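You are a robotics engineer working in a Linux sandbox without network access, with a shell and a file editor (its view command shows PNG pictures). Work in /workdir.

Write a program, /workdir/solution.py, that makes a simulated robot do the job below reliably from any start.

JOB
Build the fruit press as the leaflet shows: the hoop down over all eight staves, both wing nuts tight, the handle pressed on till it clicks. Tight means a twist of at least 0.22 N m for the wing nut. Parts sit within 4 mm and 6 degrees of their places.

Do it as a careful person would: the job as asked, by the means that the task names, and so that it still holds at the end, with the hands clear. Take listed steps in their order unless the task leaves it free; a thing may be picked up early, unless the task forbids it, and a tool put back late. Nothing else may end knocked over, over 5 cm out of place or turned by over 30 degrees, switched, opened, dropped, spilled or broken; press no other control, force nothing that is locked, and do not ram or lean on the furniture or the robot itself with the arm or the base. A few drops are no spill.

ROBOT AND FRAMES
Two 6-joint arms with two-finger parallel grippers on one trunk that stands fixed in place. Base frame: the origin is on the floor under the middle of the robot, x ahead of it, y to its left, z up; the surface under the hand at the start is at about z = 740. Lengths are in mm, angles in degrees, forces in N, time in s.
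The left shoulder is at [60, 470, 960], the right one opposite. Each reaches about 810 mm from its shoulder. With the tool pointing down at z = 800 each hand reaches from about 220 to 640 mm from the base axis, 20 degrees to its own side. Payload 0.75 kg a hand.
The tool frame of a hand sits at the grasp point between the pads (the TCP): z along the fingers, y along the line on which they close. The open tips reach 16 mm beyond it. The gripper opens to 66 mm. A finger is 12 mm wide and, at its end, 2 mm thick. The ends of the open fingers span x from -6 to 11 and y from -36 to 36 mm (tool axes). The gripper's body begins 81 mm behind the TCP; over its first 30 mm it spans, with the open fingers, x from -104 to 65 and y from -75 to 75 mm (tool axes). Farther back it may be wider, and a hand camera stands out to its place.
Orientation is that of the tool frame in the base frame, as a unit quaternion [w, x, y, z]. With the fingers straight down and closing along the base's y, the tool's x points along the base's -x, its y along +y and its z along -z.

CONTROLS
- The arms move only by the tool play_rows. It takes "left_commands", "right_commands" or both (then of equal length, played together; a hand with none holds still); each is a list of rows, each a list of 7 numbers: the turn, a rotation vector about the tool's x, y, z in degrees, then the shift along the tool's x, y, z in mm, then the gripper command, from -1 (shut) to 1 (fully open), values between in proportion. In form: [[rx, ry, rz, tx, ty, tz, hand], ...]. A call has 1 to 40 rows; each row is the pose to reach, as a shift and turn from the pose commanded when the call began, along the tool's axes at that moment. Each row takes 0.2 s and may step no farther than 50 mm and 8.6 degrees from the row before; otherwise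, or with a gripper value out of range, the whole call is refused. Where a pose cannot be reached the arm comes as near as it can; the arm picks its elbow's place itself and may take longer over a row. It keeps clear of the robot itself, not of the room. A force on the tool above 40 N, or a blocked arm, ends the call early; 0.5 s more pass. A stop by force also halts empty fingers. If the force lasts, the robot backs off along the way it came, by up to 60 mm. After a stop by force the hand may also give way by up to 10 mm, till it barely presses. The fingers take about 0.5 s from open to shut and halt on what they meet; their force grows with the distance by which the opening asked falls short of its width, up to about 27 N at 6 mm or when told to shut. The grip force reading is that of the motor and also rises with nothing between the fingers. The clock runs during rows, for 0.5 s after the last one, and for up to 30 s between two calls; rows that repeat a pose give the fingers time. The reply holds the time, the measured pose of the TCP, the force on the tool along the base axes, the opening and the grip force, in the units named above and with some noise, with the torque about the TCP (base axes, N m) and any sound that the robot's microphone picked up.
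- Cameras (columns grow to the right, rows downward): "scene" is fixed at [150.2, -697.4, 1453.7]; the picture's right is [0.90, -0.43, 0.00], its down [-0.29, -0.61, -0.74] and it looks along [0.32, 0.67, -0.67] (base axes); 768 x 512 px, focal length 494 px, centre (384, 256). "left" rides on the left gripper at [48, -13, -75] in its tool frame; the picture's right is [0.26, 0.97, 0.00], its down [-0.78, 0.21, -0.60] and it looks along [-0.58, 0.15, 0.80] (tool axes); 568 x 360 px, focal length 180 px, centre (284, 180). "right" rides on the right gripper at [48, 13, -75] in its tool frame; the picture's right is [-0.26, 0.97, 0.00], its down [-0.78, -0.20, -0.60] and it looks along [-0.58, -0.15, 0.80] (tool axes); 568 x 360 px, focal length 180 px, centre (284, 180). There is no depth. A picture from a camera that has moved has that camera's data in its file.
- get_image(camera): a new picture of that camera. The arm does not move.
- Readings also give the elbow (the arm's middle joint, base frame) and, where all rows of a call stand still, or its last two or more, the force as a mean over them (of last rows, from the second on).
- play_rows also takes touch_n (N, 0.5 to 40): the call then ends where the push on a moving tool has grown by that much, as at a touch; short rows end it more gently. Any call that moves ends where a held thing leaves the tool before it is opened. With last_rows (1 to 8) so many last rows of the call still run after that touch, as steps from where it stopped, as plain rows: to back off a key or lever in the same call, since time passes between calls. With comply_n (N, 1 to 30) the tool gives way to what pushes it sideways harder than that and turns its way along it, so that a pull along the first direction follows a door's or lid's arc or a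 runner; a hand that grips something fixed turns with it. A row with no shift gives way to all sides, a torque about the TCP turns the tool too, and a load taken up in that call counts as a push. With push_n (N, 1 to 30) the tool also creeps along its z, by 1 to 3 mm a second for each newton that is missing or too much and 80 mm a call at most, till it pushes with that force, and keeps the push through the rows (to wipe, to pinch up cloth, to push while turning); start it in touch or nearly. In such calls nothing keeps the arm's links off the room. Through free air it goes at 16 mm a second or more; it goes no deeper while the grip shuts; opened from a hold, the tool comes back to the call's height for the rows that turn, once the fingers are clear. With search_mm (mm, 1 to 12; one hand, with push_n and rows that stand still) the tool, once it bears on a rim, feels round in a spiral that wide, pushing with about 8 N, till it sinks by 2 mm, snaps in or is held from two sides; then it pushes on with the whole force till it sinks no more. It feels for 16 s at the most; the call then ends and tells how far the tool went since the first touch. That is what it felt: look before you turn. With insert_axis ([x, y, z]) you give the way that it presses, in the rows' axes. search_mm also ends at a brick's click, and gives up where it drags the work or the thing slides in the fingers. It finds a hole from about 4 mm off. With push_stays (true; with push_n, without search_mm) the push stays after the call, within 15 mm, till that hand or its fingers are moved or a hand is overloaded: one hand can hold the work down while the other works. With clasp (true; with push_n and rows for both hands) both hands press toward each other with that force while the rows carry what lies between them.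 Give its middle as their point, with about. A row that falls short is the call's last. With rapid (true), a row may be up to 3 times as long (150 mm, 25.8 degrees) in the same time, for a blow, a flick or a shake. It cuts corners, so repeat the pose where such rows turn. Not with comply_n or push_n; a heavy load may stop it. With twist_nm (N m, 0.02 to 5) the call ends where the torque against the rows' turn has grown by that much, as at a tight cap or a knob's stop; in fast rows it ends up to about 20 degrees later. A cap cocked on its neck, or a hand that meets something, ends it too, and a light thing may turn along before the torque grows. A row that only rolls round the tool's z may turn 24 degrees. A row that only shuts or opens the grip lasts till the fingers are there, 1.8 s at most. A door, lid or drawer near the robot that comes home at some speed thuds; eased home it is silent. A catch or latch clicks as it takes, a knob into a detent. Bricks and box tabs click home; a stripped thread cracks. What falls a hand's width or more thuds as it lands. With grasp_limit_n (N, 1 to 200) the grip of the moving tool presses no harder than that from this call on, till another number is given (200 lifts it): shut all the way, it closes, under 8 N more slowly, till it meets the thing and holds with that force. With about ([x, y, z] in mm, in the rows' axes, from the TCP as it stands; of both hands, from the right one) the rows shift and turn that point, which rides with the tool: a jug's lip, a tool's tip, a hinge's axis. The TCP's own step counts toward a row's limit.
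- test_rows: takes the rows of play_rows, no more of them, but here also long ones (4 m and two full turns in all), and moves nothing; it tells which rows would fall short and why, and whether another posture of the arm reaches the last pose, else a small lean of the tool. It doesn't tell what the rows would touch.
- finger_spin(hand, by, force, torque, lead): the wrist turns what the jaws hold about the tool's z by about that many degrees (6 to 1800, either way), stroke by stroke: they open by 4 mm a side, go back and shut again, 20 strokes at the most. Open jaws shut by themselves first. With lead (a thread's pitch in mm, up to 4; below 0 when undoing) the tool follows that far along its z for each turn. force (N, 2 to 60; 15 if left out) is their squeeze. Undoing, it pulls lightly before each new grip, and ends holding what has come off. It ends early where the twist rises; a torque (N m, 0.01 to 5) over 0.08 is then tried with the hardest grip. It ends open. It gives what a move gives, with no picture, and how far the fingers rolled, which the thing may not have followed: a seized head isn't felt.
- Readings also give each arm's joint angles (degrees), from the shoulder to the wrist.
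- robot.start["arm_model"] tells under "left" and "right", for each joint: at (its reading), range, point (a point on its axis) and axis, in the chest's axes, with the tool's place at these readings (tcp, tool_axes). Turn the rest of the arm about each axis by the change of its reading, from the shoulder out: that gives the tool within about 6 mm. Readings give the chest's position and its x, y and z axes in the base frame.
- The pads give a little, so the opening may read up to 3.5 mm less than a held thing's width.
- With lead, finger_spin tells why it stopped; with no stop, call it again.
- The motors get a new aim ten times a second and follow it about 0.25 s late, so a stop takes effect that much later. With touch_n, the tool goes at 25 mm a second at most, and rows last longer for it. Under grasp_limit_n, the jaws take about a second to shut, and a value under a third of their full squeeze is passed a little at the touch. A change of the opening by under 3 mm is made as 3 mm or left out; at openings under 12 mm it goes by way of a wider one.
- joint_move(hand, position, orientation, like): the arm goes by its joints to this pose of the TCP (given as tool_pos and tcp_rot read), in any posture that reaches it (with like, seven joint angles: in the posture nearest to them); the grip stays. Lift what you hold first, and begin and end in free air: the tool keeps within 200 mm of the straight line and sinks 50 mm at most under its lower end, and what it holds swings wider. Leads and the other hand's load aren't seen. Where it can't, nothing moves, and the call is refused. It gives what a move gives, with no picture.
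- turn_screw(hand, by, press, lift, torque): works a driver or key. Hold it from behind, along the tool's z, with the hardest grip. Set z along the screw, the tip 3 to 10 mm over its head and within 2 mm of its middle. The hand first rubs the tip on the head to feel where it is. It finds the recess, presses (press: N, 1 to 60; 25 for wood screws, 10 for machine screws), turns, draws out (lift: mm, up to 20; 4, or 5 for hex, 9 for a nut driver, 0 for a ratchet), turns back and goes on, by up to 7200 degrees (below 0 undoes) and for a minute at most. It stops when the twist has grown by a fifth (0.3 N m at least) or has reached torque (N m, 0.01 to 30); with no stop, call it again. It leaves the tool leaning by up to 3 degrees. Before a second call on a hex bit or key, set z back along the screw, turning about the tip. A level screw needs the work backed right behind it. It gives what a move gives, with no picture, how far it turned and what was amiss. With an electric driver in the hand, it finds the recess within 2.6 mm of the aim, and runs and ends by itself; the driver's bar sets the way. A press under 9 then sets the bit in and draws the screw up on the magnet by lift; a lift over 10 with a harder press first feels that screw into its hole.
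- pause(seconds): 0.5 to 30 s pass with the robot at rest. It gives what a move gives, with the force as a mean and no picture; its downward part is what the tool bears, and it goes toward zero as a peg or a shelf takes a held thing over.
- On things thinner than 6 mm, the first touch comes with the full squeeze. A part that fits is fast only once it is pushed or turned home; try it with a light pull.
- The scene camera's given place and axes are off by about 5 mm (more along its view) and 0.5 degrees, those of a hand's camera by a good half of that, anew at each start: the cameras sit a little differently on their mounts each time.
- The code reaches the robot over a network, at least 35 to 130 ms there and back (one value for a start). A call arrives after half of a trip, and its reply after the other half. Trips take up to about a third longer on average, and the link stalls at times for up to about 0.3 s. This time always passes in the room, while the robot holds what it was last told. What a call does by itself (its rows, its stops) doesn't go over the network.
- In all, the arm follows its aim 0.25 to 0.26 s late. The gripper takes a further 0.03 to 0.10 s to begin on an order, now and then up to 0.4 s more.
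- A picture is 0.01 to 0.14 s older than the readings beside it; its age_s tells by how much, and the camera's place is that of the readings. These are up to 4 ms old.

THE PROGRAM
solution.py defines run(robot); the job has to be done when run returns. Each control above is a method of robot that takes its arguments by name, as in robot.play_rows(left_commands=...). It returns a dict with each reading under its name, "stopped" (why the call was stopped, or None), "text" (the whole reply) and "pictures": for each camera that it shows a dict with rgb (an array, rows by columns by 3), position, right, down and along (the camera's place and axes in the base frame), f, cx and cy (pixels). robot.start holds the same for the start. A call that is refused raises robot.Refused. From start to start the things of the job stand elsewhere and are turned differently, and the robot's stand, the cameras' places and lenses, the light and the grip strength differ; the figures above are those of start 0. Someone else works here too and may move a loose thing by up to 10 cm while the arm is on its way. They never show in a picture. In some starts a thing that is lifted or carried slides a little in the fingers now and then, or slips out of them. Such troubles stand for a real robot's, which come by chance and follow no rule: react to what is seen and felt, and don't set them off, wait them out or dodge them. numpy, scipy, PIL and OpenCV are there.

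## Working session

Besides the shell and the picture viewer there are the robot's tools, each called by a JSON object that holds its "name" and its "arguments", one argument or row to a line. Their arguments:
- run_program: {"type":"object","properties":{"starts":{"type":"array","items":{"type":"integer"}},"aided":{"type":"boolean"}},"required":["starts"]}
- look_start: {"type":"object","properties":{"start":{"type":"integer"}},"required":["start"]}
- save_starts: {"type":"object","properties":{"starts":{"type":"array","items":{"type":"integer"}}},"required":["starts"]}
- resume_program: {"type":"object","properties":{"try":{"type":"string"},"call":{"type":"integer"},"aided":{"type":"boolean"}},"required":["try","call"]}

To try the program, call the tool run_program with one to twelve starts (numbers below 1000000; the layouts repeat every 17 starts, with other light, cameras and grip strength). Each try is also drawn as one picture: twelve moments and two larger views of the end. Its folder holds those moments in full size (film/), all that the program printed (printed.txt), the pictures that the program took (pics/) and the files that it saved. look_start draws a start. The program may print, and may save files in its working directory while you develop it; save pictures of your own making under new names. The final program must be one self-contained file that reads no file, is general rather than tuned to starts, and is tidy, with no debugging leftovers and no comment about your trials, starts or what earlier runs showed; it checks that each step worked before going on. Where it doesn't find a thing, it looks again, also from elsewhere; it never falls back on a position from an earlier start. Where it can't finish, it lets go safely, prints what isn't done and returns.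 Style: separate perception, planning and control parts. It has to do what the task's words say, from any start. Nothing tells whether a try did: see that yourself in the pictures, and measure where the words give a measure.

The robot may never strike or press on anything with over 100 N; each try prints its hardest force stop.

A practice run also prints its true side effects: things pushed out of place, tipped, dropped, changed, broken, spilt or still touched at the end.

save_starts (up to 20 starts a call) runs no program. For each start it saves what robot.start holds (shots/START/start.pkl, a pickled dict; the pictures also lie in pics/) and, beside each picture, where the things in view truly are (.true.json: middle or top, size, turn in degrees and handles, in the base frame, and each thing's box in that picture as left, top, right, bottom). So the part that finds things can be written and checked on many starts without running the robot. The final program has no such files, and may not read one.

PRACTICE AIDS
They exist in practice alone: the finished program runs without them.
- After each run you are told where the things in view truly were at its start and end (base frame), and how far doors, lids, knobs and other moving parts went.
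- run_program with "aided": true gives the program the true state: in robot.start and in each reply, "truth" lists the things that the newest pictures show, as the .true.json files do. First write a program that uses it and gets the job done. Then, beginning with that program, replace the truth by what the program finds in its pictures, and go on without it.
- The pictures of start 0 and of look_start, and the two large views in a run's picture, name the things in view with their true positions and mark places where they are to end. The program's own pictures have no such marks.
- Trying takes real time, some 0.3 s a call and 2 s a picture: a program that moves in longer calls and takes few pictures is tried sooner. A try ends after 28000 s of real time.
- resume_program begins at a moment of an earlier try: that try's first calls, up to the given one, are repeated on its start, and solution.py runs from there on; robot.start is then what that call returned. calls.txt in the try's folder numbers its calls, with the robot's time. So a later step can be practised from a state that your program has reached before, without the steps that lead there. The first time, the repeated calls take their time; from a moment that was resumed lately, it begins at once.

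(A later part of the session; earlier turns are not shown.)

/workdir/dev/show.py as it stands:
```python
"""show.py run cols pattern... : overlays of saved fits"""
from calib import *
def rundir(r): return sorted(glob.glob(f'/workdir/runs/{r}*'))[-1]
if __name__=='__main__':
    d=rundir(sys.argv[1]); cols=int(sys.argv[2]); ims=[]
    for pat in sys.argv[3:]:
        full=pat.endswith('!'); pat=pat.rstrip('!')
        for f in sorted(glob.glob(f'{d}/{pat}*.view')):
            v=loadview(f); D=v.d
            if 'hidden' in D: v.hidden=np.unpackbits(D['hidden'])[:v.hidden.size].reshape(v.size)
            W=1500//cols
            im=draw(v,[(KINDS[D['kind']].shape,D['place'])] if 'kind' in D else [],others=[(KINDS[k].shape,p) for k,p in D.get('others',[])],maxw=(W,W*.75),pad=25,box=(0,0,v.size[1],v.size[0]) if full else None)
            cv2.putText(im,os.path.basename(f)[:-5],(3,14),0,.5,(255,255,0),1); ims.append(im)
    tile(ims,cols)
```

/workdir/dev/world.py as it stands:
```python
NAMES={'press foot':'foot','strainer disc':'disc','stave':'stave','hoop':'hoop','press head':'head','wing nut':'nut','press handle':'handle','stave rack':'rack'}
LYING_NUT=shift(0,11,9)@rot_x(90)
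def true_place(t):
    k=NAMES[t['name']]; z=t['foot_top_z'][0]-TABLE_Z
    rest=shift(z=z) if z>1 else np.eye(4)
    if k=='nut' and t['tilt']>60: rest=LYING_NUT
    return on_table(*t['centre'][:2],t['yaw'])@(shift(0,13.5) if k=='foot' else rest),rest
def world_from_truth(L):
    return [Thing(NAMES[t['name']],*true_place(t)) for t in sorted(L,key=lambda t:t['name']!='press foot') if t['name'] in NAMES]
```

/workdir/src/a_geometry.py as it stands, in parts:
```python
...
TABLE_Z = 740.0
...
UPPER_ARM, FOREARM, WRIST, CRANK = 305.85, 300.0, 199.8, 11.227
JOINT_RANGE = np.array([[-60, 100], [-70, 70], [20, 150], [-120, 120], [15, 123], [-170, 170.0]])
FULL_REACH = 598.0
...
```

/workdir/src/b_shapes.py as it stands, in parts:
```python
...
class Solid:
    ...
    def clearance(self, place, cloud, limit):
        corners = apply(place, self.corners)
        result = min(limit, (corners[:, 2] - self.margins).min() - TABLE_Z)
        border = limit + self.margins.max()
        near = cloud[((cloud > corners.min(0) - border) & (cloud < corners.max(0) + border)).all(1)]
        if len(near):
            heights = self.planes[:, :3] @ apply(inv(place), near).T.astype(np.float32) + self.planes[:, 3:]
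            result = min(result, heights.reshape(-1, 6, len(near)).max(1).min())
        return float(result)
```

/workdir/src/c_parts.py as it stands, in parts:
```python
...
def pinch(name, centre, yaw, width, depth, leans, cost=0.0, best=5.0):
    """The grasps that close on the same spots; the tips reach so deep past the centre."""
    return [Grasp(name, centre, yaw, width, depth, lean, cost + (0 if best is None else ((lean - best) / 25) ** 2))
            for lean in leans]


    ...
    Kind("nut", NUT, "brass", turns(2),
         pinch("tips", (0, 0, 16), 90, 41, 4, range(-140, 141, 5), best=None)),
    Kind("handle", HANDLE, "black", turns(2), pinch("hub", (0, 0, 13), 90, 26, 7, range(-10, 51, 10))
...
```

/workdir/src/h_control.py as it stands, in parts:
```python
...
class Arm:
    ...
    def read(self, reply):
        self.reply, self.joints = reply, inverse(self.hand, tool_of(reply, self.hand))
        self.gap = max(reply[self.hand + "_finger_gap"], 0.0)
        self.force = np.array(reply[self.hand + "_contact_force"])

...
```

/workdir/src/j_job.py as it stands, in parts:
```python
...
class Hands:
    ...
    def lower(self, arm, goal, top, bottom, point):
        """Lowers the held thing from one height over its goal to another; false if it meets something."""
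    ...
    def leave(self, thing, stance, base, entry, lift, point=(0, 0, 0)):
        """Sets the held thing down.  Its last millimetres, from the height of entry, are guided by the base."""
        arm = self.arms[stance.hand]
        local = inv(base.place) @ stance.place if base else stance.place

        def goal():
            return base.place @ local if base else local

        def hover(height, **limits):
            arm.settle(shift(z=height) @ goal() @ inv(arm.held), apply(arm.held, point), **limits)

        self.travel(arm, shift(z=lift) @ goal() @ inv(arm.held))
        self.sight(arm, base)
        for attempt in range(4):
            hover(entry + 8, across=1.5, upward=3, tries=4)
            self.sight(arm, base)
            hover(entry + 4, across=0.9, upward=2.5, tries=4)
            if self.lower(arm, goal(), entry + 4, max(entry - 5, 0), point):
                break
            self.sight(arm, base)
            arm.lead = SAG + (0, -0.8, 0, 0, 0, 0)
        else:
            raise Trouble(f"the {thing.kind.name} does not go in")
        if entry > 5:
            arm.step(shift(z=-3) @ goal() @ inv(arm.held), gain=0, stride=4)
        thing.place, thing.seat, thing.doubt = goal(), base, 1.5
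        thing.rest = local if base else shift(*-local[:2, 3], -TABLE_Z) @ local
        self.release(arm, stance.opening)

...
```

View /workdir/start0/pics/000_scene.png

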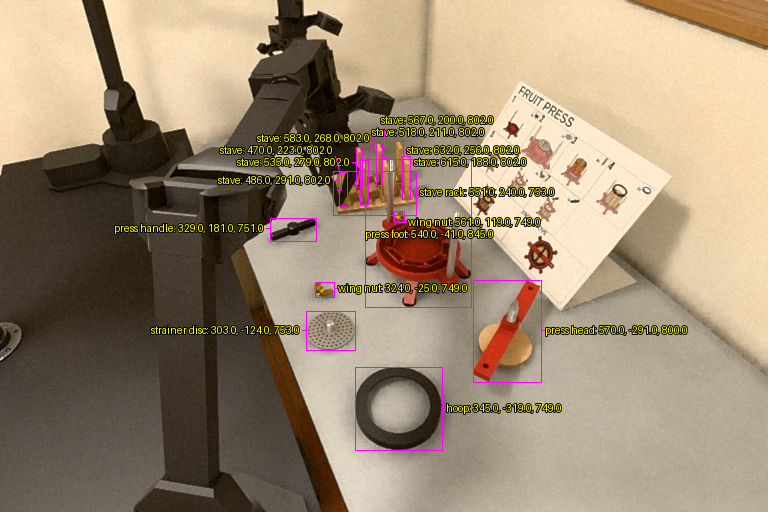

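```bash
cd /workdir && cat dev/lib.py dev/calib.py dev/t_plan.py dev/t_draw.py dev/plan_view.py && ls runs shots/0 shots/0/pics
```

```text
import glob,pickle,json,sys,os,time
def load_src(ns, only=None):
    for f in sorted(glob.glob('/workdir/src/*.py')):
        if only and os.path.basename(f)[0] not in only: continue
        exec(compile(open(f).read(),f,'exec'),ns)
def truth(s):
    T={}
    for c in ['scene','left','right']:
        for t in json.load(open(f'/workdir/shots/{s}/pics/000_{c}.true.json'))['things']: T[(t['name'],tuple(t['centre']))]=t
    return list(T.values())
def pic(f,cam=None):
    r=pickle.load(open(f,'rb')); P=r['pictures']
    return P[cam] if cam else list(P.values())[0]
sys.path.insert(0,'/workdir/dev')
from mont import mont
from lib import *
load_src(globals())
np.set_printoptions(precision=2,suppress=True,linewidth=200)
def qp(r,h): q=r[h+'_tcp_rot']; return pose(Rotation.from_quat([*q[1:],q[0]]).as_matrix(), r[h+'_tool_pos'])
def draw(view,items,sc=3,box=None,gamma=.7,others=(),pad=12,maxw=None):
    im=(255*(view.rgb[:,:,::-1]/255.)**gamma).astype(np.uint8)
    os_=[Outline(view,s,T,2,[x for x in items if x[1] is not T]+list(others)) for s,T in items]
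    os2=[(o,T) for o,(s,T) in zip(os_,items) if o.count]
    if box is None:
        if os2:
            P=np.vstack([o.pixels for o,T in os2]); x0,y0=np.maximum(P.min(0)-pad,0).astype(int); x1,y1=(P.max(0)+pad).astype(int)
        else: x0,y0,x1,y1=0,0,568,360
    else: x0,y0,x1,y1=box
    im=im[y0:y1,x0:x1]
    if maxw: sc=min(maxw[0]/im.shape[1],maxw[1]/im.shape[0])
    im=cv2.resize(im,None,fx=sc,fy=sc,interpolation=cv2.INTER_CUBIC)
    for o,T in os2:
        w=o.match(T,.7)[1]/np.maximum(o.weight,1e-6)
        for p,ww in zip(o.pixels,w):
            c=((p-(x0,y0)+.5)*sc-.5)*16
            cv2.circle(im,(int(c[0]),int(c[1])),14,(0,255,0) if ww>.5 else (255,0,255),-1,cv2.LINE_AA,4)
    return im
def calibrate(build,par,obs,free,blurs=(3,2,1.5,1,1,.8,.8),spacing=2.5,sig=4.,verbose=True):
    """obs: list of dict(views, place, prior, cov, others, sub=[T...])"""
    par=dict(par); p0=dict(par); n=len(free)
    for blur in blurs:
        S=Shape(build(par),spacing)
        dV=[]
        for k in free:
            q=dict(par); q[k]+=.01
            V=np.vstack([b[0] for _,b in build(q)]); d=(V-S.vertices)/.01
            dV.append(d[S.ends[:,0]]*(1-S.share[:,None])+d[S.ends[:,1]]*S.share[:,None])
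        dV=np.array(dV)
        H=np.eye(n)/sig**2; g=np.array([p0[k]-par[k] for k in free])/sig**2; sup=[]
        for o in obs:
            F=Fit(o['views'],S,o['prior'],o['cov'],o.get('others',()),start=o['place'],blurs=(blur,)); o['place']=F.place; o['fit']=F; sup.append(F.support)
            K=inv(o['cov']); A=K.copy(); a=-K@twist(inv(o['prior'])@F.place); B=np.zeros((6,n))
            for ol in F.outlines:
                gaps,w=ol.match(F.place,blur*.7); w=w/max(blur,1)**2; J=ol.jacobian(F.place)
                Jp=np.einsum('nj,knj->nk',J[:,:3],dV[:,ol.index])
                A+=J.T@(J*w[:,None]); a+=J.T@(gaps*w); B+=J.T@(Jp*w[:,None]); H+=Jp.T@(Jp*w[:,None]); g+=Jp.T@(gaps*w)
            H-=B.T@inv(A)@B; g-=B.T@inv(A)@a; o['sch']=(inv(A),a,B)
        dx=np.linalg.solve(H,g)
        for o in obs: Ai,a,B=o['sch']; o['place']=o['place']@untwist(Ai@(a-B@dx))
        for k,d in zip(free,dx): par[k]+=d
        if verbose: print('blur',blur,'support',np.mean(sup).round(3),'step',np.abs(dx).max().round(2))
    sd=np.sqrt(np.diag(inv(H)))
    print(', '.join(f'{k}={par[k]:.1f}' for k in par)); print('weak:',{k:round(s,1) for k,s in zip(free,sd) if s>.4})
    return par
def mount_of(d,h):
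    v=View(d['pictures'][h]); T=qp(d,h)
    F=Fit([v],jaws_shape(d[h+'_finger_gap']),T,spread(T,(2.5,2.5,4),.3,v.camera),blurs=(10,7,5,3,2,1,1))
    return inv(F.place)@v.camera, inv(T)@v.camera   # true, given camera in tool
_mc={}
def hview(run,name,start,gap=66):
    r=pickle.load(open(f'/workdir/runs/{run}/{name}.pkl','rb')); h=list(r['pictures'])[0]; p=r['pictures'][h]
    if (start,h) not in _mc: _mc[start,h]=mount_of(pickle.load(open(f'/workdir/shots/{start}/start.pkl','rb')),h)
    true,given=_mc[start,h]; tool=camera_of(p)@inv(given)
    v=View(p,tool@true,tool,gap); v.truth=r.get('truth'); v.hand=h
    return v
def tpose(t,off=(0,0)): return on_table(*t['centre'][:2],t['yaw'])@shift(*off)
def thing(L,name): return [t for t in L if t['name']==name]
def loadview(f):
    d=pickle.load(open(f,'rb'))
    v=View(dict(rgb=d['rgb'],f=d['f'],cx=d['middle'][0]+.5,cy=d['middle'][1]+.5),d['camera'],d['tool'],d['gap']); v.d=d
    return v
def tile(ims,cols,out='/workdir/v/a.png'):
    H=max(i.shape[0] for i in ims); W=max(i.shape[1] for i in ims)
    ims=[np.pad(i,((0,H-i.shape[0]+2),(0,W-i.shape[1]+2),(0,0))) for i in ims]
    ims+=[ims[0]*0]*(-len(ims)%cols)
    cv2.imwrite(out,np.vstack([np.hstack(ims[i:i+cols]) for i in range(0,len(ims),cols)]))
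from calib import *
exec(open('/workdir/dev/world.py').read())
for s in map(int,sys.argv[1:]):
    W=world_from_truth(truth(s)); foot=W[0]; foot.place=on_table(365,-25,-90); foot.doubt=1
    W=[t for t in W if t.kind.name not in('nut',)]
    def show(n,p,t0): print(n,p and (p.hand,p.grasp.name,p.grasp.lean,round(p.take.cost,1),round(p.leave.cost,1),p.take.opening,p.leave.opening),round(time.time()-t0,2))
    for name,z,lift in (('disc',FLOOR_Z,30),('stave',0,30),('hoop',135,35),('head',SHOULDER_Z-BAR_LOW,40),('handle',SHOULDER_Z-BAR_LOW+105,35)):
        ts=[t for t in W if t.kind.name==name]
        ts.sort(key=lambda t:-norm(t.centre-SHOULDER['left']))
        for t,k in zip(ts,(0,2,4,6,1,3,5,7)):
            t0=time.time(); g=foot.place@(shift(z=z) if name!='stave' else rot_z(45*k-90)@shift(0,POCKET_RADIUS,FLOOR_Z))
            p=plan_transfer(t,alike(t.kind,g),[o for o in W if o is not t],lift); show(name+str(k),p,t0)
            if p:
                t0=time.time(); cl=cloud_of([o for o in W if o is not t]); h=p.hand
                sol=Solid(gripper_blocks(h,p.grasp.width)+[(placed(inv(p.grasp.tool),b),0) for b in t.shape.boxes])
                r=plan_route(h,inverse(h,p.take.tools[1]),inverse(h,p.leave.tools[1]),sol,cl); print('   route',r and len(r),round(time.time()-t0,2))
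            t.place=g
from calib import *
exec(open('/workdir/dev/world.py').read())
for s in range(17):
    W=world_from_truth(truth(s)); foot=W[0]; print(s,planar(foot.place).round())
    for i in range(4):
        t0=time.time(); p=plan_draw(foot,W[1:],'left')
        if not p: break
        st,path,hit=p; foot.place=on_table(*path[-1]); W=[t for t in W if t not in hit]
        print('   ',st.hand,round(st.cost,1),st.opening,'rim at',round(heading(st.tool[:3,3]-st.place[:3,3])),len(path),path[-1].round(),round(float(station_cost(path[-1],'left')),1),[t.kind.name for t in hit],round(time.time()-t0,1))
from lib import *
import numpy as np, cv2
def px(x,y): return (int((560-y)*0.42), int((800-x)*0.42))
def rect(im,c,s,yaw,col):
    a=np.radians(yaw); R=np.array([[np.cos(a),-np.sin(a)],[np.sin(a),np.cos(a)]])
    P=[px(*(np.array(c[:2])+R@(np.array(k)*s[:2]/2))) for k in [(-1,-1),(1,-1),(1,1),(-1,1)]]
    cv2.polylines(im,[np.array(P)],True,col,1,cv2.LINE_AA)
ims=[]
for s in range(17):
    im=np.full((300,470,3),255,np.uint8)
    for y in (470,-470): cv2.circle(im,px(60,y),int(580*.42),(200,200,200),1)
    T=truth(s)
    for t in T:
        c=np.array(t['centre']); sz=np.array(t['size']); n=t['name']
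        if n=='press foot':
            a=np.radians(t['yaw']); c=c+13.5*np.array([-np.sin(a),np.cos(a),0])
            cv2.circle(im,px(*c[:2]),int(85*.42),(0,0,255),1); rect(im,c,np.array([228,26]),t['yaw'],(0,0,255))
            for k in (45,135): rect(im,c,np.array([224,26]),t['yaw']+k,(150,150,255))
            cv2.line(im,px(*c[:2]),px(*(c[:2]-112*np.array([-np.sin(a),np.cos(a)]))),(0,0,255),2)
            print(s,'foot',c[:2].round(),t['yaw'],end=' | ')
        elif n in('hoop','strainer disc'): cv2.circle(im,px(*c[:2]),int(sz[0]/2*.42),(0,0,0) if n=='hoop' else (160,120,0),2)
        elif n=='press head': cv2.circle(im,px(*c[:2]),int(46*.42),(0,120,200),1); rect(im,c,np.array([232,28]),t['yaw'],(0,120,200))
        else: rect(im,c,sz,t['yaw'],{'stave':(0,150,0),'stave rack':(0,150,0),'wing nut':(255,0,255)}.get(n,(0,0,0)))
    print([ (t['name'][:5],t['centre'][:2],t['yaw']) for t in T if t['name'] in('stave rack',)], len(T))
    cv2.line(im,px(350,500),px(350,-500),(230,230,230),1);cv2.line(im,px(150,0),px(780,0),(230,230,230),1)
    cv2.putText(im,str(s),(5,20),0,.7,(0,0,0),2); ims.append(im)
ims+= [np.full_like(im,255)]*3
cv2.imwrite('/workdir/v/a.png',np.vstack([np.hstack(ims[i:i+4]) for i in range(0,20,4)]))
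runs:
002_start8
003_start0
004_start1
005_start0
005_start9
006_start12
006_start13
007_start11
007_start13
008_start13
009_start13
010_start13
011_start13
012_start13
013_start13

shots/0:
pics
start.pkl

shots/0/pics:
000_left.json
000_left.png
000_left.true.json
000_right.json
000_right.png
000_right.true.json
000_scene.json
000_scene.png
000_scene.true.json
```

```bash
cd /workdir && python3 - <<'E'
import json,glob,numpy as np
for s in range(17):
    L={}
    for f in glob.glob(f'shots/{s}/pics/*.true.json'):
        d=json.load(open(f))
        for t in (d if isinstance(d,list) else d.get('things',d)):
            L[(t['name'],tuple(t['centre']))]=t
    o=[]
    for (n,c),t in sorted(L.items()):
        if n=='stave': continue
        o.append(f"{n.split()[-1][:4]}({c[0]:.0f},{c[1]:.0f},{t['yaw']:.0f})")
    print(s,' '.join(o))
E
tail -60 runs/013*/log.txt
```

```text
0 hoop(345,-319,178) foot(540,-41,98) hand(329,181,97) head(570,-291,32) rack(551,240,-103) disc(303,-124,-71) nut(324,-25,119) nut(561,119,-157)
1 hoop(331,-312,-159) foot(441,-8,-79) hand(509,406,7) head(497,-313,-92) rack(473,240,-95) disc(626,-44,-170) nut(287,-131,90) nut(387,-182,74)
2 hoop(404,-511,-21) foot(441,-38,-90) hand(370,284,-111) head(610,-310,71) rack(439,166,-92) disc(334,-345,85) nut(303,-162,-50) nut(534,325,62)
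3 hoop(324,-318,105) foot(456,-8,-86) hand(584,225,-4) head(624,-315,83) rack(392,197,-92) disc(278,-75,179) nut(287,51,43) nut(461,-228,-115)
4 hoop(348,-414,-89) foot(495,-9,-92) hand(668,113,172) head(558,-281,133) rack(529,260,-92) disc(319,-209,-127) nut(368,231,169) nut(423,152,138)
5 hoop(388,-435,-33) foot(617,-116,-81) hand(678,218,174) head(621,-370,-141) rack(514,134,-98) disc(371,-231,-56) nut(301,126,90) nut(328,-67,-57)
6 hoop(342,-363,17) foot(532,-54,101) hand(627,323,90) head(590,-448,-109) rack(453,164,-92) disc(304,-36,93) nut(304,166,85) nut(356,-215,101)
7 hoop(419,-459,48) foot(494,-58,-85) hand(377,241,48) head(626,-346,112) rack(559,207,-89) disc(408,-269,130) nut(419,134,27) nut(692,-129,171)
8 hoop(304,-428,-92) foot(441,-72,-170) hand(334,163,-16) head(534,-422,-75) rack(515,144,-102) disc(300,-268,-74) nut(265,-65,60) nut(271,-166,10)
9 hoop(389,-432,-134) foot(495,-51,-94) hand(570,267,104) head(628,-310,-25) rack(525,160,-90) disc(344,-240,-87) nut(310,56,160) nut(344,-135,90)
10 hoop(340,-330,92) foot(486,-39,-87) hand(304,302,-100) head(602,-334,-118) rack(529,209,-67) disc(293,-161,17) nut(273,-30,48) nut(402,375,133)
11 hoop(354,-373,-129) foot(544,-20,37) hand(550,337,116) head(538,-387,87) rack(481,213,-88) disc(302,-157,-63) nut(298,280,-67) nut(321,47,-112)
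12 hoop(384,-444,-100) foot(581,-75,102) hand(547,318,158) head(621,-409,83) rack(528,148,-93) disc(394,-127,3) nut(361,129,-153) nut(388,-29,-20)
13 hoop(402,-378,178) foot(565,-31,-90) hand(743,227,-88) head(647,-346,-81) rack(506,186,-98) disc(388,-223,-101) nut(302,-81,-2) nut(315,42,147)
14 hoop(316,-398,-83) foot(521,-65,69) hand(630,187,-24) head(599,-374,54) rack(451,212,-89) disc(313,-75,17) nut(291,-198,-36) nut(296,96,24)
15 hoop(339,-408,-119) foot(586,-103,-113) hand(386,359,107) head(559,-432,-127) rack(439,172,-84) disc(376,-228,-89) nut(326,-132,-123) nut(384,18,-8)
16 hoop(375,-469,91) foot(510,-19,-84) hand(368,354,141) head(568,-271,144) rack(555,247,-96) disc(316,-222,69) nut(318,-64,-77) nut(368,79,92)
32 held nut 0.68 111 [-1.1 -0.2  0.3  0.1 -0.1 -0.7]
33   step to [ 520. -260.  748.] miss [-1.3  1.9 -1.5] F [0.6 0.7 2.4] gap 40.5
34   step to [ 520. -260.  748.] miss [-2.5  0.5 -2.8] F [-1.3  0.7  0.4] gap 40.5
35   step to [ 520. -260.  748.] miss [-2.2 -1.5 -3.5] F [-0.4  0.8  1. ] gap 40.5
36   step to [ 520. -260.  748.] miss [-1.3 -1.8 -2.3] F [-0.6 -0.2  1.4] gap 40.5
37 held nut 0.67 111 [-1.  -0.3  0.1 -0.4  0.4 -0.6]
38   step to [ 520. -260.  744.] miss [-0.6 -3.4  1.4] F [-3.4 -3.1  2.5] gap 40.5
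39   step to [ 520. -260.  744.] miss [ 0.4 -3.1  0.3] F [-3.5 -2.3  3.4] gap 40.5
40   step to [ 520. -260.  744.] miss [ 1.7 -1.2  0.8] F [-4.  -2.3  1.7] gap 40.5
41   step to [ 520. -260.  744.] miss [ 2.1 -0.2  0.7] F [-0.6 -1.4  1.7] gap 40.5
42   step to [ 520. -260.  742.] miss [1.9 1.  1.7] F [-0.5 -1.1  2.2] gap 40.5
43   step to [ 520. -260.  740.] miss [0.4 1.8 1.8] F [ 0.5 -0.9  1.7] gap 40.5
46   step to [ 506.9 -255.4  768.8] miss [ 0.6 -2.7 -5.2] F [ 3.9  1.6 -3.9] gap 64.7
47   step to [ 483.8 -251.   791.9] miss [ 0.9  0.9 -2.4] F [ 3.8  3.  -4. ] gap 64.7
48 track nut 0.68 96 moved [0.3 2.1 0.2] [ 0.1 -0.  -0. ] 0.01
48 left nut 0.68 [ 520.  -260.   750.9] [([522.0, -257.0, 751.0], 79.0, 0)] [([565.0, -31.0, 845.0], -90.0, 0)]
48 transfer nut left tips -90 3.96 65 65
51 track nut 0.69 90 moved [-4.4 -1.1  1.6] [-0.1  0.  -0.3] 0.02
52   step to [313.4  45.1 771.6] miss [ 3.5 -1.   1.7] F [0.1 0.2 1.4] gap 65.9
53   step to [313.4  45.1 771.6] miss [ 1.7 -1.2 -0.4] F [ 1.1 -0.5  1.9] gap 65.9
54 track nut 0.66 108 moved [-0.3  0.7  0.5] [ 0.   0.  -0.1] 0.01
55   step to [313.1  45.7 757.2] miss [ 0.1 -0.9  1.9] F [ 0.9 -0.1  2.1] gap 65.9
56   step to [313.1  45.7 747.2] miss [-0.6 -0.3  0.3] F [ 0.5 -0.3  1.2] gap 65.9
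59   step to [304.3  32.4 781.2] miss [ -2.3   4.  -10.7] F [ 2.3 -2.6 -3.2] gap 40.5
61 held nut 0.66 112 [ 0.6  0.2 -0.6  0.5 -0.8 -1.4]
62   step to [328.2 232.8 757. ] miss [-4.   3.9 -2.3] F [-2.8  2.8  2. ] gap 40.5
63   step to [328.2 232.8 757. ] miss [ 0.3  0.9 -2. ] F [-1.8  1.6  0.9] gap 40.5
64 held nut 0.66 111 [ 0.8  0.2 -0.9  0.7 -0.3 -1.4]
65   step to [328.2 232.8 753. ] miss [0.  1.4 0.2] F [-1.6  2.6  1.1] gap 40.5
66   step to [328.2 232.8 753. ] miss [ 2.7 -1.   0.1] F [ 1.5 -0.9  0.4] gap 40.5
67   step to [328.2 232.8 753. ] miss [ 0.8 -1.  -0.9] F [ 3.  -1.5 -0.8] gap 40.5
68   step to [328.2 232.8 753. ] miss [ 0.8 -0.9 -1. ] F [ 2.7 -2.8  0.5] gap 40.5
69   step to [328.2 232.8 751. ] miss [ 0.7 -1.   1. ] F [ 1.5 -0.8  0.3] gap 40.5
70   step to [328.2 232.8 749. ] miss [ 0.6 -1.   3. ] F [ 3.2 -0.5  2.2] gap 40.5
71   step to [328.2 232.8 749. ] miss [ 0.5 -0.9  3. ] F [-1.2  3.   5.8] gap 40.5
72   step to [328.2 232.8 749. ] miss [ 0.5 -0.9  2.9] F [-2.5  2.   8.2] gap 40.5
73   step to [328.2 232.8 749. ] miss [ 0.6 -1.   2.9] F [-0.5  2.1 10.5] gap 40.5
74 held nut 0.66 111 [ 0.9  0.1 -1.1  0.4 -0.3 -1.5]
75   step to [328.2 232.8 757. ] miss [-2.7  0.7 -3.4] F [ 2.2 -2.5 -2.8] gap 40.5
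76   step to [328.2 232.8 757. ] miss [-1.2 -0.3 -1.1] F [ 1.6 -2.  -3.2] gap 40.5
77 held nut 0.67 112 [ 0.8  0.2 -0.9  0.6 -0.3 -1.6]
78   step to [328.2 232.8 753. ] miss [ 0.6 -1.6  2.9] F [ 1.4 -1.6 -2.4] gap 40.5
79   step to [328.2 232.8 753. ] miss [ 2.  -1.7  3. ] F [ 1.2 -2.1 -0.5] gap 40.5
80   step to [328.2 232.8 753. ] miss [ 2.2 -0.5  2.4] F [-0.4  0.2  0.9] gap 40.5
81   step to [328.2 232.8 753. ] miss [ 1.  -0.3  1.9] F [-1.1 -0.8  2.2] gap 40.5
82   step to [328.2 232.8 751. ] miss [-0.5  1.2  1. ] F [-0.7  0.7  4.1] gap 40.5
83   step to [328.2 232.8 749. ] miss [-0.3  1.2  2.8] F [-4.3  4.4 13.7] gap 40.5
84   step to [328.2 232.8 749. ] miss [-0.3  0.7  2.5] F [-4.2  3.4 15.4] gap 40.5
85   step to [328.2 232.8 749. ] miss [-0.3  0.3  1.3] F [-4.5  3.6 14.4] gap 40.5
88   step to [316.9 242.8 767.3] miss [-1.6  2.6 -3.3] F [ 1.8 -0.7 -2.7] gap 64.5
89   step to [316.8 242.5 800.3] miss [-2.4  2.7 -3.2] F [ 0.2  0.7 -2.9] gap 64.5
90 track nut 0.69 90 moved [-0.9 -1.8  1.7] [-0.  -0.1 -2.5] 0.01
90 left nut 0.69 [320. 240. 749.] [([322.0, 240.0, 749.0], -130.0, 90)] [([565.0, -31.0, 845.0], -90.0, 0)]
90 transfer nut left tips -90 3.54 65 65
92 track nut 0.68 90 moved [-0.8 -2.   1.5] [-0.  -0.1 -2. ] 0.01
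93   step to [315.5 241.5 771.5] miss [-1.2  0.9  0.3] F [-1.5  0.8  0.8] gap 64.5
94 track nut 0.63 107 moved [-0.4  0.4  0.2] [ 0.2 -0.1 -0.6] 0.01
95   step to [315.2 241.9 756.7] miss [ 1.5 -1.6  0.9] F [-0.1 -0.5  1.3] gap 64.5
96   step to [315.2 241.9 756.7] miss [ 0.8  0.7 -0.9] F [ 1.3 -0.5  1.1] gap 64.5
97   step to [315.2 241.9 746.7] miss [ 0.3  1.  -0.4] F [-0.4 -0.1  2.6] gap 64.5
```

```bash
cd /workdir && ls runs/013_start13 runs/013_start13/film | head -80; tail -15 runs/013_start13/printed.txt; tail -8 runs/013_start13/calls.txt | cut -c1-300
```

```text
runs/013_start13:
0022_nut.view
0025_nut.view
0032_held_nut.view
0037_held_nut.view
0048_nut.view
0051_nut.view
0054_nut.view
0061_held_nut.view
0064_held_nut.view
0074_held_nut.view
0077_held_nut.view
0090_nut.view
0092_nut.view
0094_nut.view
calls.txt
film
film.png
log.txt
pics
printed.txt
solution.py

runs/013_start13/film:
00_28s.png
01_38s.png
02_51s.png
03_57s.png
04_62s.png
05_83s.png
06_88s.png
07_99s.png
08_104s.png
09_110s.png
10_123s.png
11_126s.png
90 transfer nut left tips -90 3.54 65 65
Traceback (most recent call last):
  File "solution.py", line 1396, in run
    move(H,t,[(p@s,c) for p,c in handy_places(t,h,H.others(t),ko,LYING_NUT) for s in turns(2)],None,0,30)
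    ~~~~^^^^^^^^^^^^^^^^^^^^^^^^^^^^^^^^^^^^^^^^^^^^^^^^^^^^^^^^^^^^^^^^^^^^^^^^^^^^^^^^^^^^^^^^^^^^^^^^^
  File "solution.py", line 1384, in move
    H.take(t,p.take); H.leave(t,p.leave,base,entry,lift)
    ~~~~~~^^^^^^^^^^
  File "solution.py", line 1213, in take
    raise Trouble(f"the fingers did not get the {thing.kind.name}")
<run_path>.Trouble: the fingers did not get the nut
92 118.8 s get_image
93 120.2 s play_rows
94 120.5 s get_image
95 121.6 s play_rows
96 122.4 s play_rows
97 123.2 s play_rows
98 124.0 s play_rows
99 125.8 s play_rows
```

```bash
cd /workdir && cd dev && python3 show.py 013 2 0092! 0094! && cd .. && python3 dev/zoom.py 2>&1 | head -3; cat dev/zoom.py dev/mont.py
```

```text
Traceback (most recent call last):
  File "/workdir/dev/zoom.py", line 4, in <module>
    out,cols,sc,g=sys.argv[1],int(sys.argv[2]),float(sys.argv[3]),float(sys.argv[4])
import sys; sys.path.insert(0,'/workdir/dev')
from mont import *
# zoom.py out cols scale gamma file:x0,y0,x1,y1 ...
out,cols,sc,g=sys.argv[1],int(sys.argv[2]),float(sys.argv[3]),float(sys.argv[4])
ims=[];lb=[]
for a in sys.argv[5:]:
    f,b=a.split(':'); x0,y0,x1,y1=map(int,b.split(','))
    im=rd(f)[y0:y1,x0:x1]
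    im=(255*(im/255.)**g).astype(np.uint8)
    ims.append(cv2.resize(im,None,fx=sc,fy=sc,interpolation=cv2.INTER_CUBIC)); lb.append(os.path.basename(a))
mont(ims,cols,out,lb)
import sys,pickle,cv2,numpy as np,glob,os
def mont(ims,cols,out,labels=None):
    ims=[i.copy() for i in ims]
    H=max(i.shape[0] for i in ims); W=max(i.shape[1] for i in ims)
    o=[]
    for k,i in enumerate(ims):
        c=np.zeros((H,W,3),np.uint8); c[:i.shape[0],:i.shape[1]]=i
        if labels: cv2.putText(c,str(labels[k]),(3,14),0,.5,(0,255,255),1)
        o.append(c)
    while len(o)%cols: o.append(np.zeros_like(o[0]))
    cv2.imwrite(out,np.vstack([np.hstack(o[i:i+cols]) for i in range(0,len(o),cols)]))
def rd(f):
    if f.endswith('.pkl'):
        r=pickle.load(open(f,'rb')); return list(r['pictures'].values())[0]['rgb'][:,:,::-1].copy()
    return cv2.imread(f)
if __name__=='__main__':
    out,cols=sys.argv[1],int(sys.argv[2]); fs=sys.argv[3:]
    mont([rd(f) for f in fs],cols,out,[os.path.basename(f) for f in fs])
```

View /workdir/runs/013_start13/film.png

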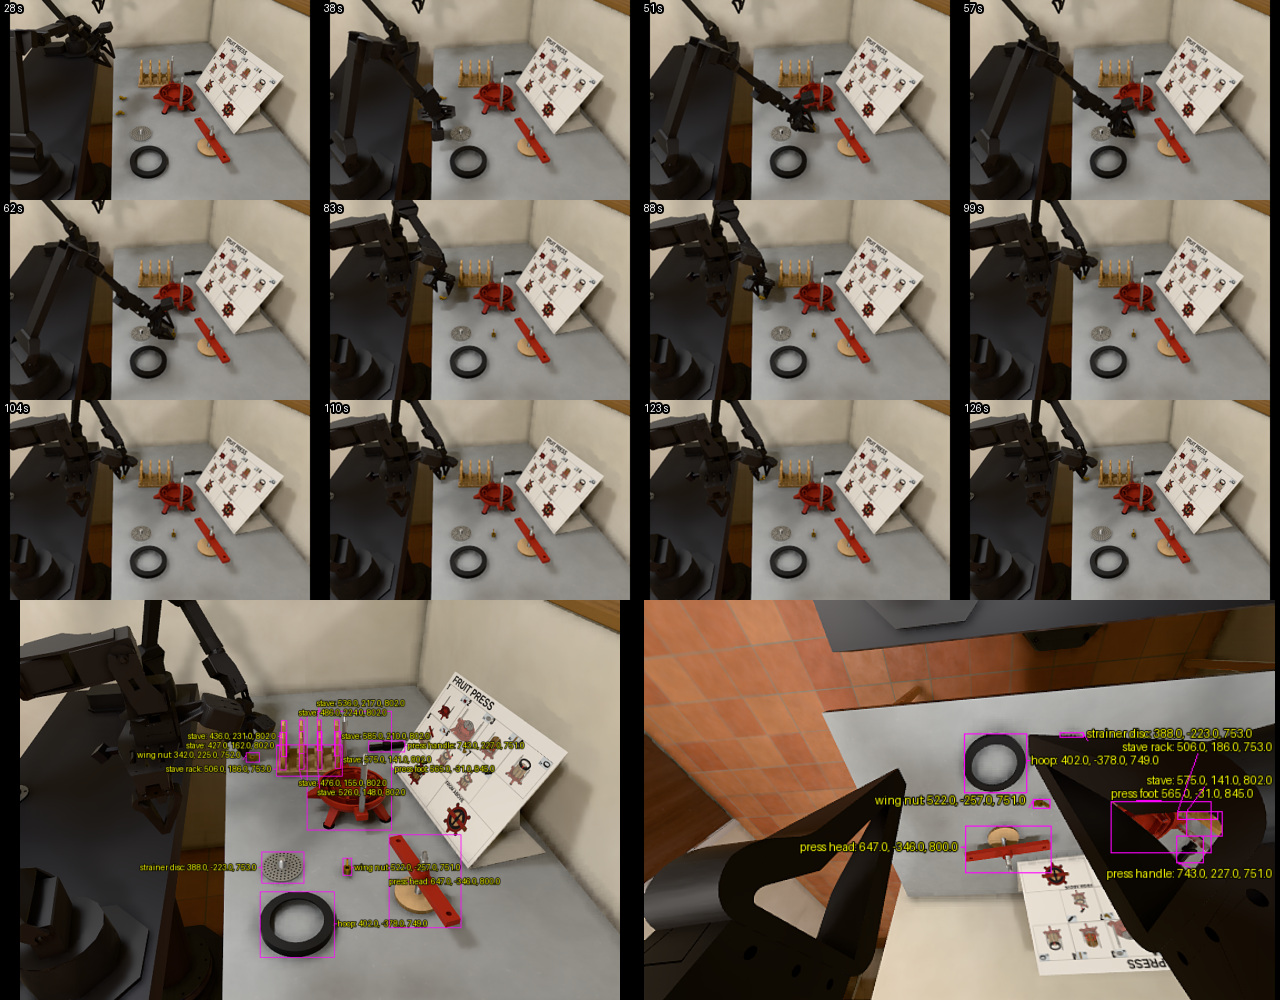

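```bash
cd /workdir && python3 - <<'E'
import re
def sub(f,a,b):
    s=open(f).read(); assert a in s,(f,a); open(f,'w').write(s.replace(a,b,1))
sub('src/a_geometry.py','[20, 150]','[20, 158]')
sub('src/c_parts.py','''pinch("tips", (0, 0, 16), 90, 41, 4, range(-140, 141, 5), best=None)),''','''[grasp for lean in range(-140, 141, 5) for grasp in pinch(
             "tips", (0, 0, 15), 90, 41, 5 + 2.2 * max(0, 1 - abs(abs(lean) - 90) / 25), [lean], best=None)]),''')
sub('src/b_shapes.py','''(corners[:, 2] - self.margins).min() - TABLE_Z)''','''(corners[:, 2] - self.margins).min() - TABLE_Z + 4)''')
sub('src/j_job.py','''            if self.lower(arm, goal(), entry + 4, max(entry - 5, 0), point):''','''            if self.lower(arm, goal(), entry + 4, max(entry - 5, 0), point) or not entry:''')
E
cat > dev/ed.py <<'E'
def sub(f,a,b):
    s=open(f).read(); assert s.count(a)>=1,(f,a); open(f,'w').write(s.replace(a,b,1))
E
dev/build.sh dev/devtools.py dev/e8.py
```

```text
1415 solution.py
```

{"name": "resume_program", "arguments": {
  "try": "011_start13",
  "call": 20,
  "aided": true
}}

```text
start 13: the program crashed; ended at 124 s after 68 calls; force stops 0; side effects: none; picture: runs/014_start13/film.png
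truly, at the start (base frame, mm): press foot middle [565.0, -31.0, 845.0], turned -90.0 degrees; strainer disc middle [388.0, -223.0, 753.0], turned -101.0 degrees; stave middle [436.0, 231.0, 802.0], turned -98.0 degrees; stave middle [486.0, 224.0, 802.0], turned -98.0 degrees; stave middle [536.0, 217.0, 802.0], turned -98.0 degrees; stave middle [585.0, 210.0, 802.0], turned -98.0 degrees; stave middle [427.0, 162.0, 802.0], turned -98.0 degrees; stave middle [476.0, 155.0, 802.0], turned -98.0 degrees; stave middle [526.0, 148.0, 802.0], turned -98.0 degrees; stave middle [575.0, 141.0, 802.0], turned -98.0 degrees; hoop middle [402.0, -378.0, 749.0], turned 178.0 degrees; press head middle [647.0, -346.0, 800.0], turned -81.0 degrees; wing nut middle [302.0, -81.0, 749.0], turned -2.0 degrees; wing nut middle [315.0, 42.0, 749.0], turned 147.0 degrees; press handle middle [743.0, 227.0, 751.0], turned -88.0 degrees; stave rack middle [506.0, 186.0, 753.0], turned -98.0 degrees
truly, at the end (base frame, mm): press foot middle [554.0, -25.0, 845.0], turned -90.0 degrees; strainer disc middle [388.0, -223.0, 753.0], turned -101.0 degrees; stave middle [436.0, 231.0, 802.0], turned -98.0 degrees; stave middle [486.0, 224.0, 802.0], turned -98.0 degrees; stave middle [536.0, 217.0, 802.0], turned -98.0 degrees; stave middle [585.0, 210.0, 802.0], turned -98.0 degrees; stave middle [476.0, 155.0, 802.0], turned -98.0 degrees; stave middle [526.0, 148.0, 802.0], turned -98.0 degrees; stave middle [575.0, 141.0, 802.0], turned -98.0 degrees; hoop middle [402.0, -378.0, 749.0], turned 178.0 degrees; press head middle [647.0, -346.0, 800.0], turned -81.0 degrees; wing nut middle [304.0, -279.0, 751.0], turned -52.0 degrees; press handle middle [743.0, 227.0, 751.0],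 turned -88.0 degrees; stave rack middle [506.0, 186.0, 753.0], turned -98.0 degrees; leaflet middle [848.0, -74.0, 873.0], turned -84.0 degrees
20 restored /workdir/runs/011_start13/ckpt_cal.pkl
20 transfer nut right tips -45 10.22 65 65
49 left nut 0.61 [ 300.  -280.   750.9] [([304.0, -279.0, 751.0], -52.0, 0)] [([565.0, -31.0, 845.0], -90.0, 0)]
49 transfer nut left tips -50 8.54 65 65
71 left nut 0.74 [400.  360.  750.9] [([405.0, 359.0, 751.0], -108.0, 0)] [([565.0, -31.0, 845.0], -90.0, 0)]
72 checkpoint nuts
72 draw left [356.3   1.2 -62.4] []
Traceback (most recent call last):
  File "solution.py", line 1403, in run
    say('draw',p[0].hand,p[1][-1],[t.kind.name for t in p[2]]); H.draw(foot,*p[:2]); say(planar(foot.place),tr('foot'))
                                                                ~~~~~~^^^^^^^^^^^^^
  File "solution.py", line 1300, in draw
    arm.step(shift(*lead) @ tools[index], gain=0, stride=8)
    ~~~~~~~~^^^^^^^^^^^^^^^^^^^^^^^^^^^^^^^^^^^^^^^^^^^^^^^
  File "solution.py", line 1347, in step
    _step(self,target,*a,**k)
    ~~~~~^^^^^^^^^^^^^^^^^^^^
  File "solution.py", line 1075, in step
    self.follow([np.maximum(aim, (-999, -999, CRANK + 6, -999, 5, -999)) for aim in line], stride, **options)
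    ~~~~~~~~~~~^^^^^^^^^^^^^^^^^^^^^^^^^^^^^^^^^^^^^^^^^^^^^^^^^^^^^^^^^^^^^^^^^^^^^^^^^^^^^^^^^^^^^^^^^^^^^^
  File "solution.py", line 1068, in follow
    self.play(aims, **options)
    ~~~~~~~~~^^^^^^^^^^^^^^^^^
  File "solution.py", line 1054, in play
    raise Stopped(reply["stopped"] or "a pose was out of reach")
<run_path>.Stopped: stopped in row 3 (left hand): the held thing left the tool; the commanded pose is now the measured one
```

```bash
cd /workdir && sed -n '/^49 transfer/,$p' runs/014*/log.txt
```

```text
49 transfer nut left tips -50 8.54 65 65
52 track nut 0.71 97 moved [-3.5  0.2  2.4] [-0.2  0.1  0.2] 0.02
53   step to [320.7  56.4 766.7] miss [ 0.2  2.2 -2.9] F [-4.3  3.3  2.5] gap 65.9
54 track nut 0.73 119 moved [-0.2  0.6  0.2] [ 0.   0.1 -0.1] 0.01
55   step to [315.2  48.9 755.5] miss [ 0.8 -0.6  0.1] F [-2.6  2.7  3.1] gap 65.9
56   step to [311.7  43.5 747.8] miss [-0.9 -1.1  0.7] F [-1.6  2.5  1.8] gap 65.9
59   step to [305.3  33.6 781.7] miss [-0.8  1.1 -8.1] F [ 3.9 -4.1 -4.3] gap 40.5
61 held nut 0.71 115 [ 0.1  0.2 -1.   0.4  0.1 -0.6]
62   step to [400. 360. 748.] miss [-0.8  0.5 -1.3] F [-6.8  1.4  2.3] gap 40.5
63 held nut 0.75 116 [ 0.4  0.2 -1.5  0.3 -0.4 -0.8]
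64   step to [400. 360. 744.] miss [ 0.2 -0.1 -2.3] F [-7.2  2.   3.1] gap 40.5
65   step to [400. 360. 742.] miss [ 0.7 -0.2 -0.8] F [-5.7  1.8  2.1] gap 40.5
66   step to [400. 360. 740.] miss [ 1.1 -0.3  0.6] F [-3.3  0.8  1.8] gap 40.5
69   step to [412.4 355.9 764.7] miss [-1.5  0.4 -0.1] F [-6.3  1.2  2.8] gap 64.7
70   step to [436.4 347.9 785.9] miss [-0.6  0.7  1.9] F [-8.3  2.   2. ] gap 64.7
71 track nut 0.74 100 moved [ 1.7 -0.8 -0.9] [-0.1 -0.1 -0.2] 0.01
71 left nut 0.74 [400.  360.  750.9] [([405.0, 359.0, 751.0], -108.0, 0)] [([565.0, -31.0, 845.0], -90.0, 0)]
72 checkpoint nuts
72 draw left [356.3   1.2 -62.4] []
74 track foot 0.68 1125 moved [-3.6  2.1 -1.3] [ 0.1  0.4 -0. ] 0.07
75   step to [504.5  28.4 815.6] miss [-3.3  3.6 -6.8] F [-6.1  4.9  0.8] gap 21.6
76   step to [504.5  28.4 815.6] miss [-1.5  0.6 -5.2] F [-4.3  3.8  1.7] gap 21.6
77 track foot 0.68 1092 moved [-0.5  0.3  0.2] [0.2 0.  0.1] 0.05
78   step to [508.2  24.5 802.2] miss [-0.5 -0.4  1.1] F [-5.7  5.3  0.6] gap 21.6
79   step to [511.   21.7 793.1] miss [0.2 0.2 0.4] F [-5.4  5.4  0.9] gap 21.6
82   step to [566.1 -30.7 738.8] miss [9.4 0.1 1.3] F [10.7 -9.8  3.9] gap 9.4
83   step to [558.1 -30.7 738.7] miss [18.2  0.2  4.9] F [ 19.  -16.5   0.2] gap 9.0
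84   step to [550.1 -30.8 737.8] miss [26.5  1.6 14. ] F [ 21.9 -17.3   2.4] gap 5.5
85   step to [542.1 -31.5 734.3] miss [34.2  3.7 18.1] F [ 25.  -17.9   2.4] gap 5.5
86   step to [534.1 -32.7 731. ] miss [41.1  6.7 22.1] F [ 26.9 -18.9   1.3] gap 5.5
87   step to [526.1 -34.5 727.7] miss [47.4 10.  26.1] F [ 25.5 -15.9   3.7] gap 5.2
88    # play_rows ['stopped in row 3 (left hand): the held thing left the tool; the commanded pose is now the measured one']
```

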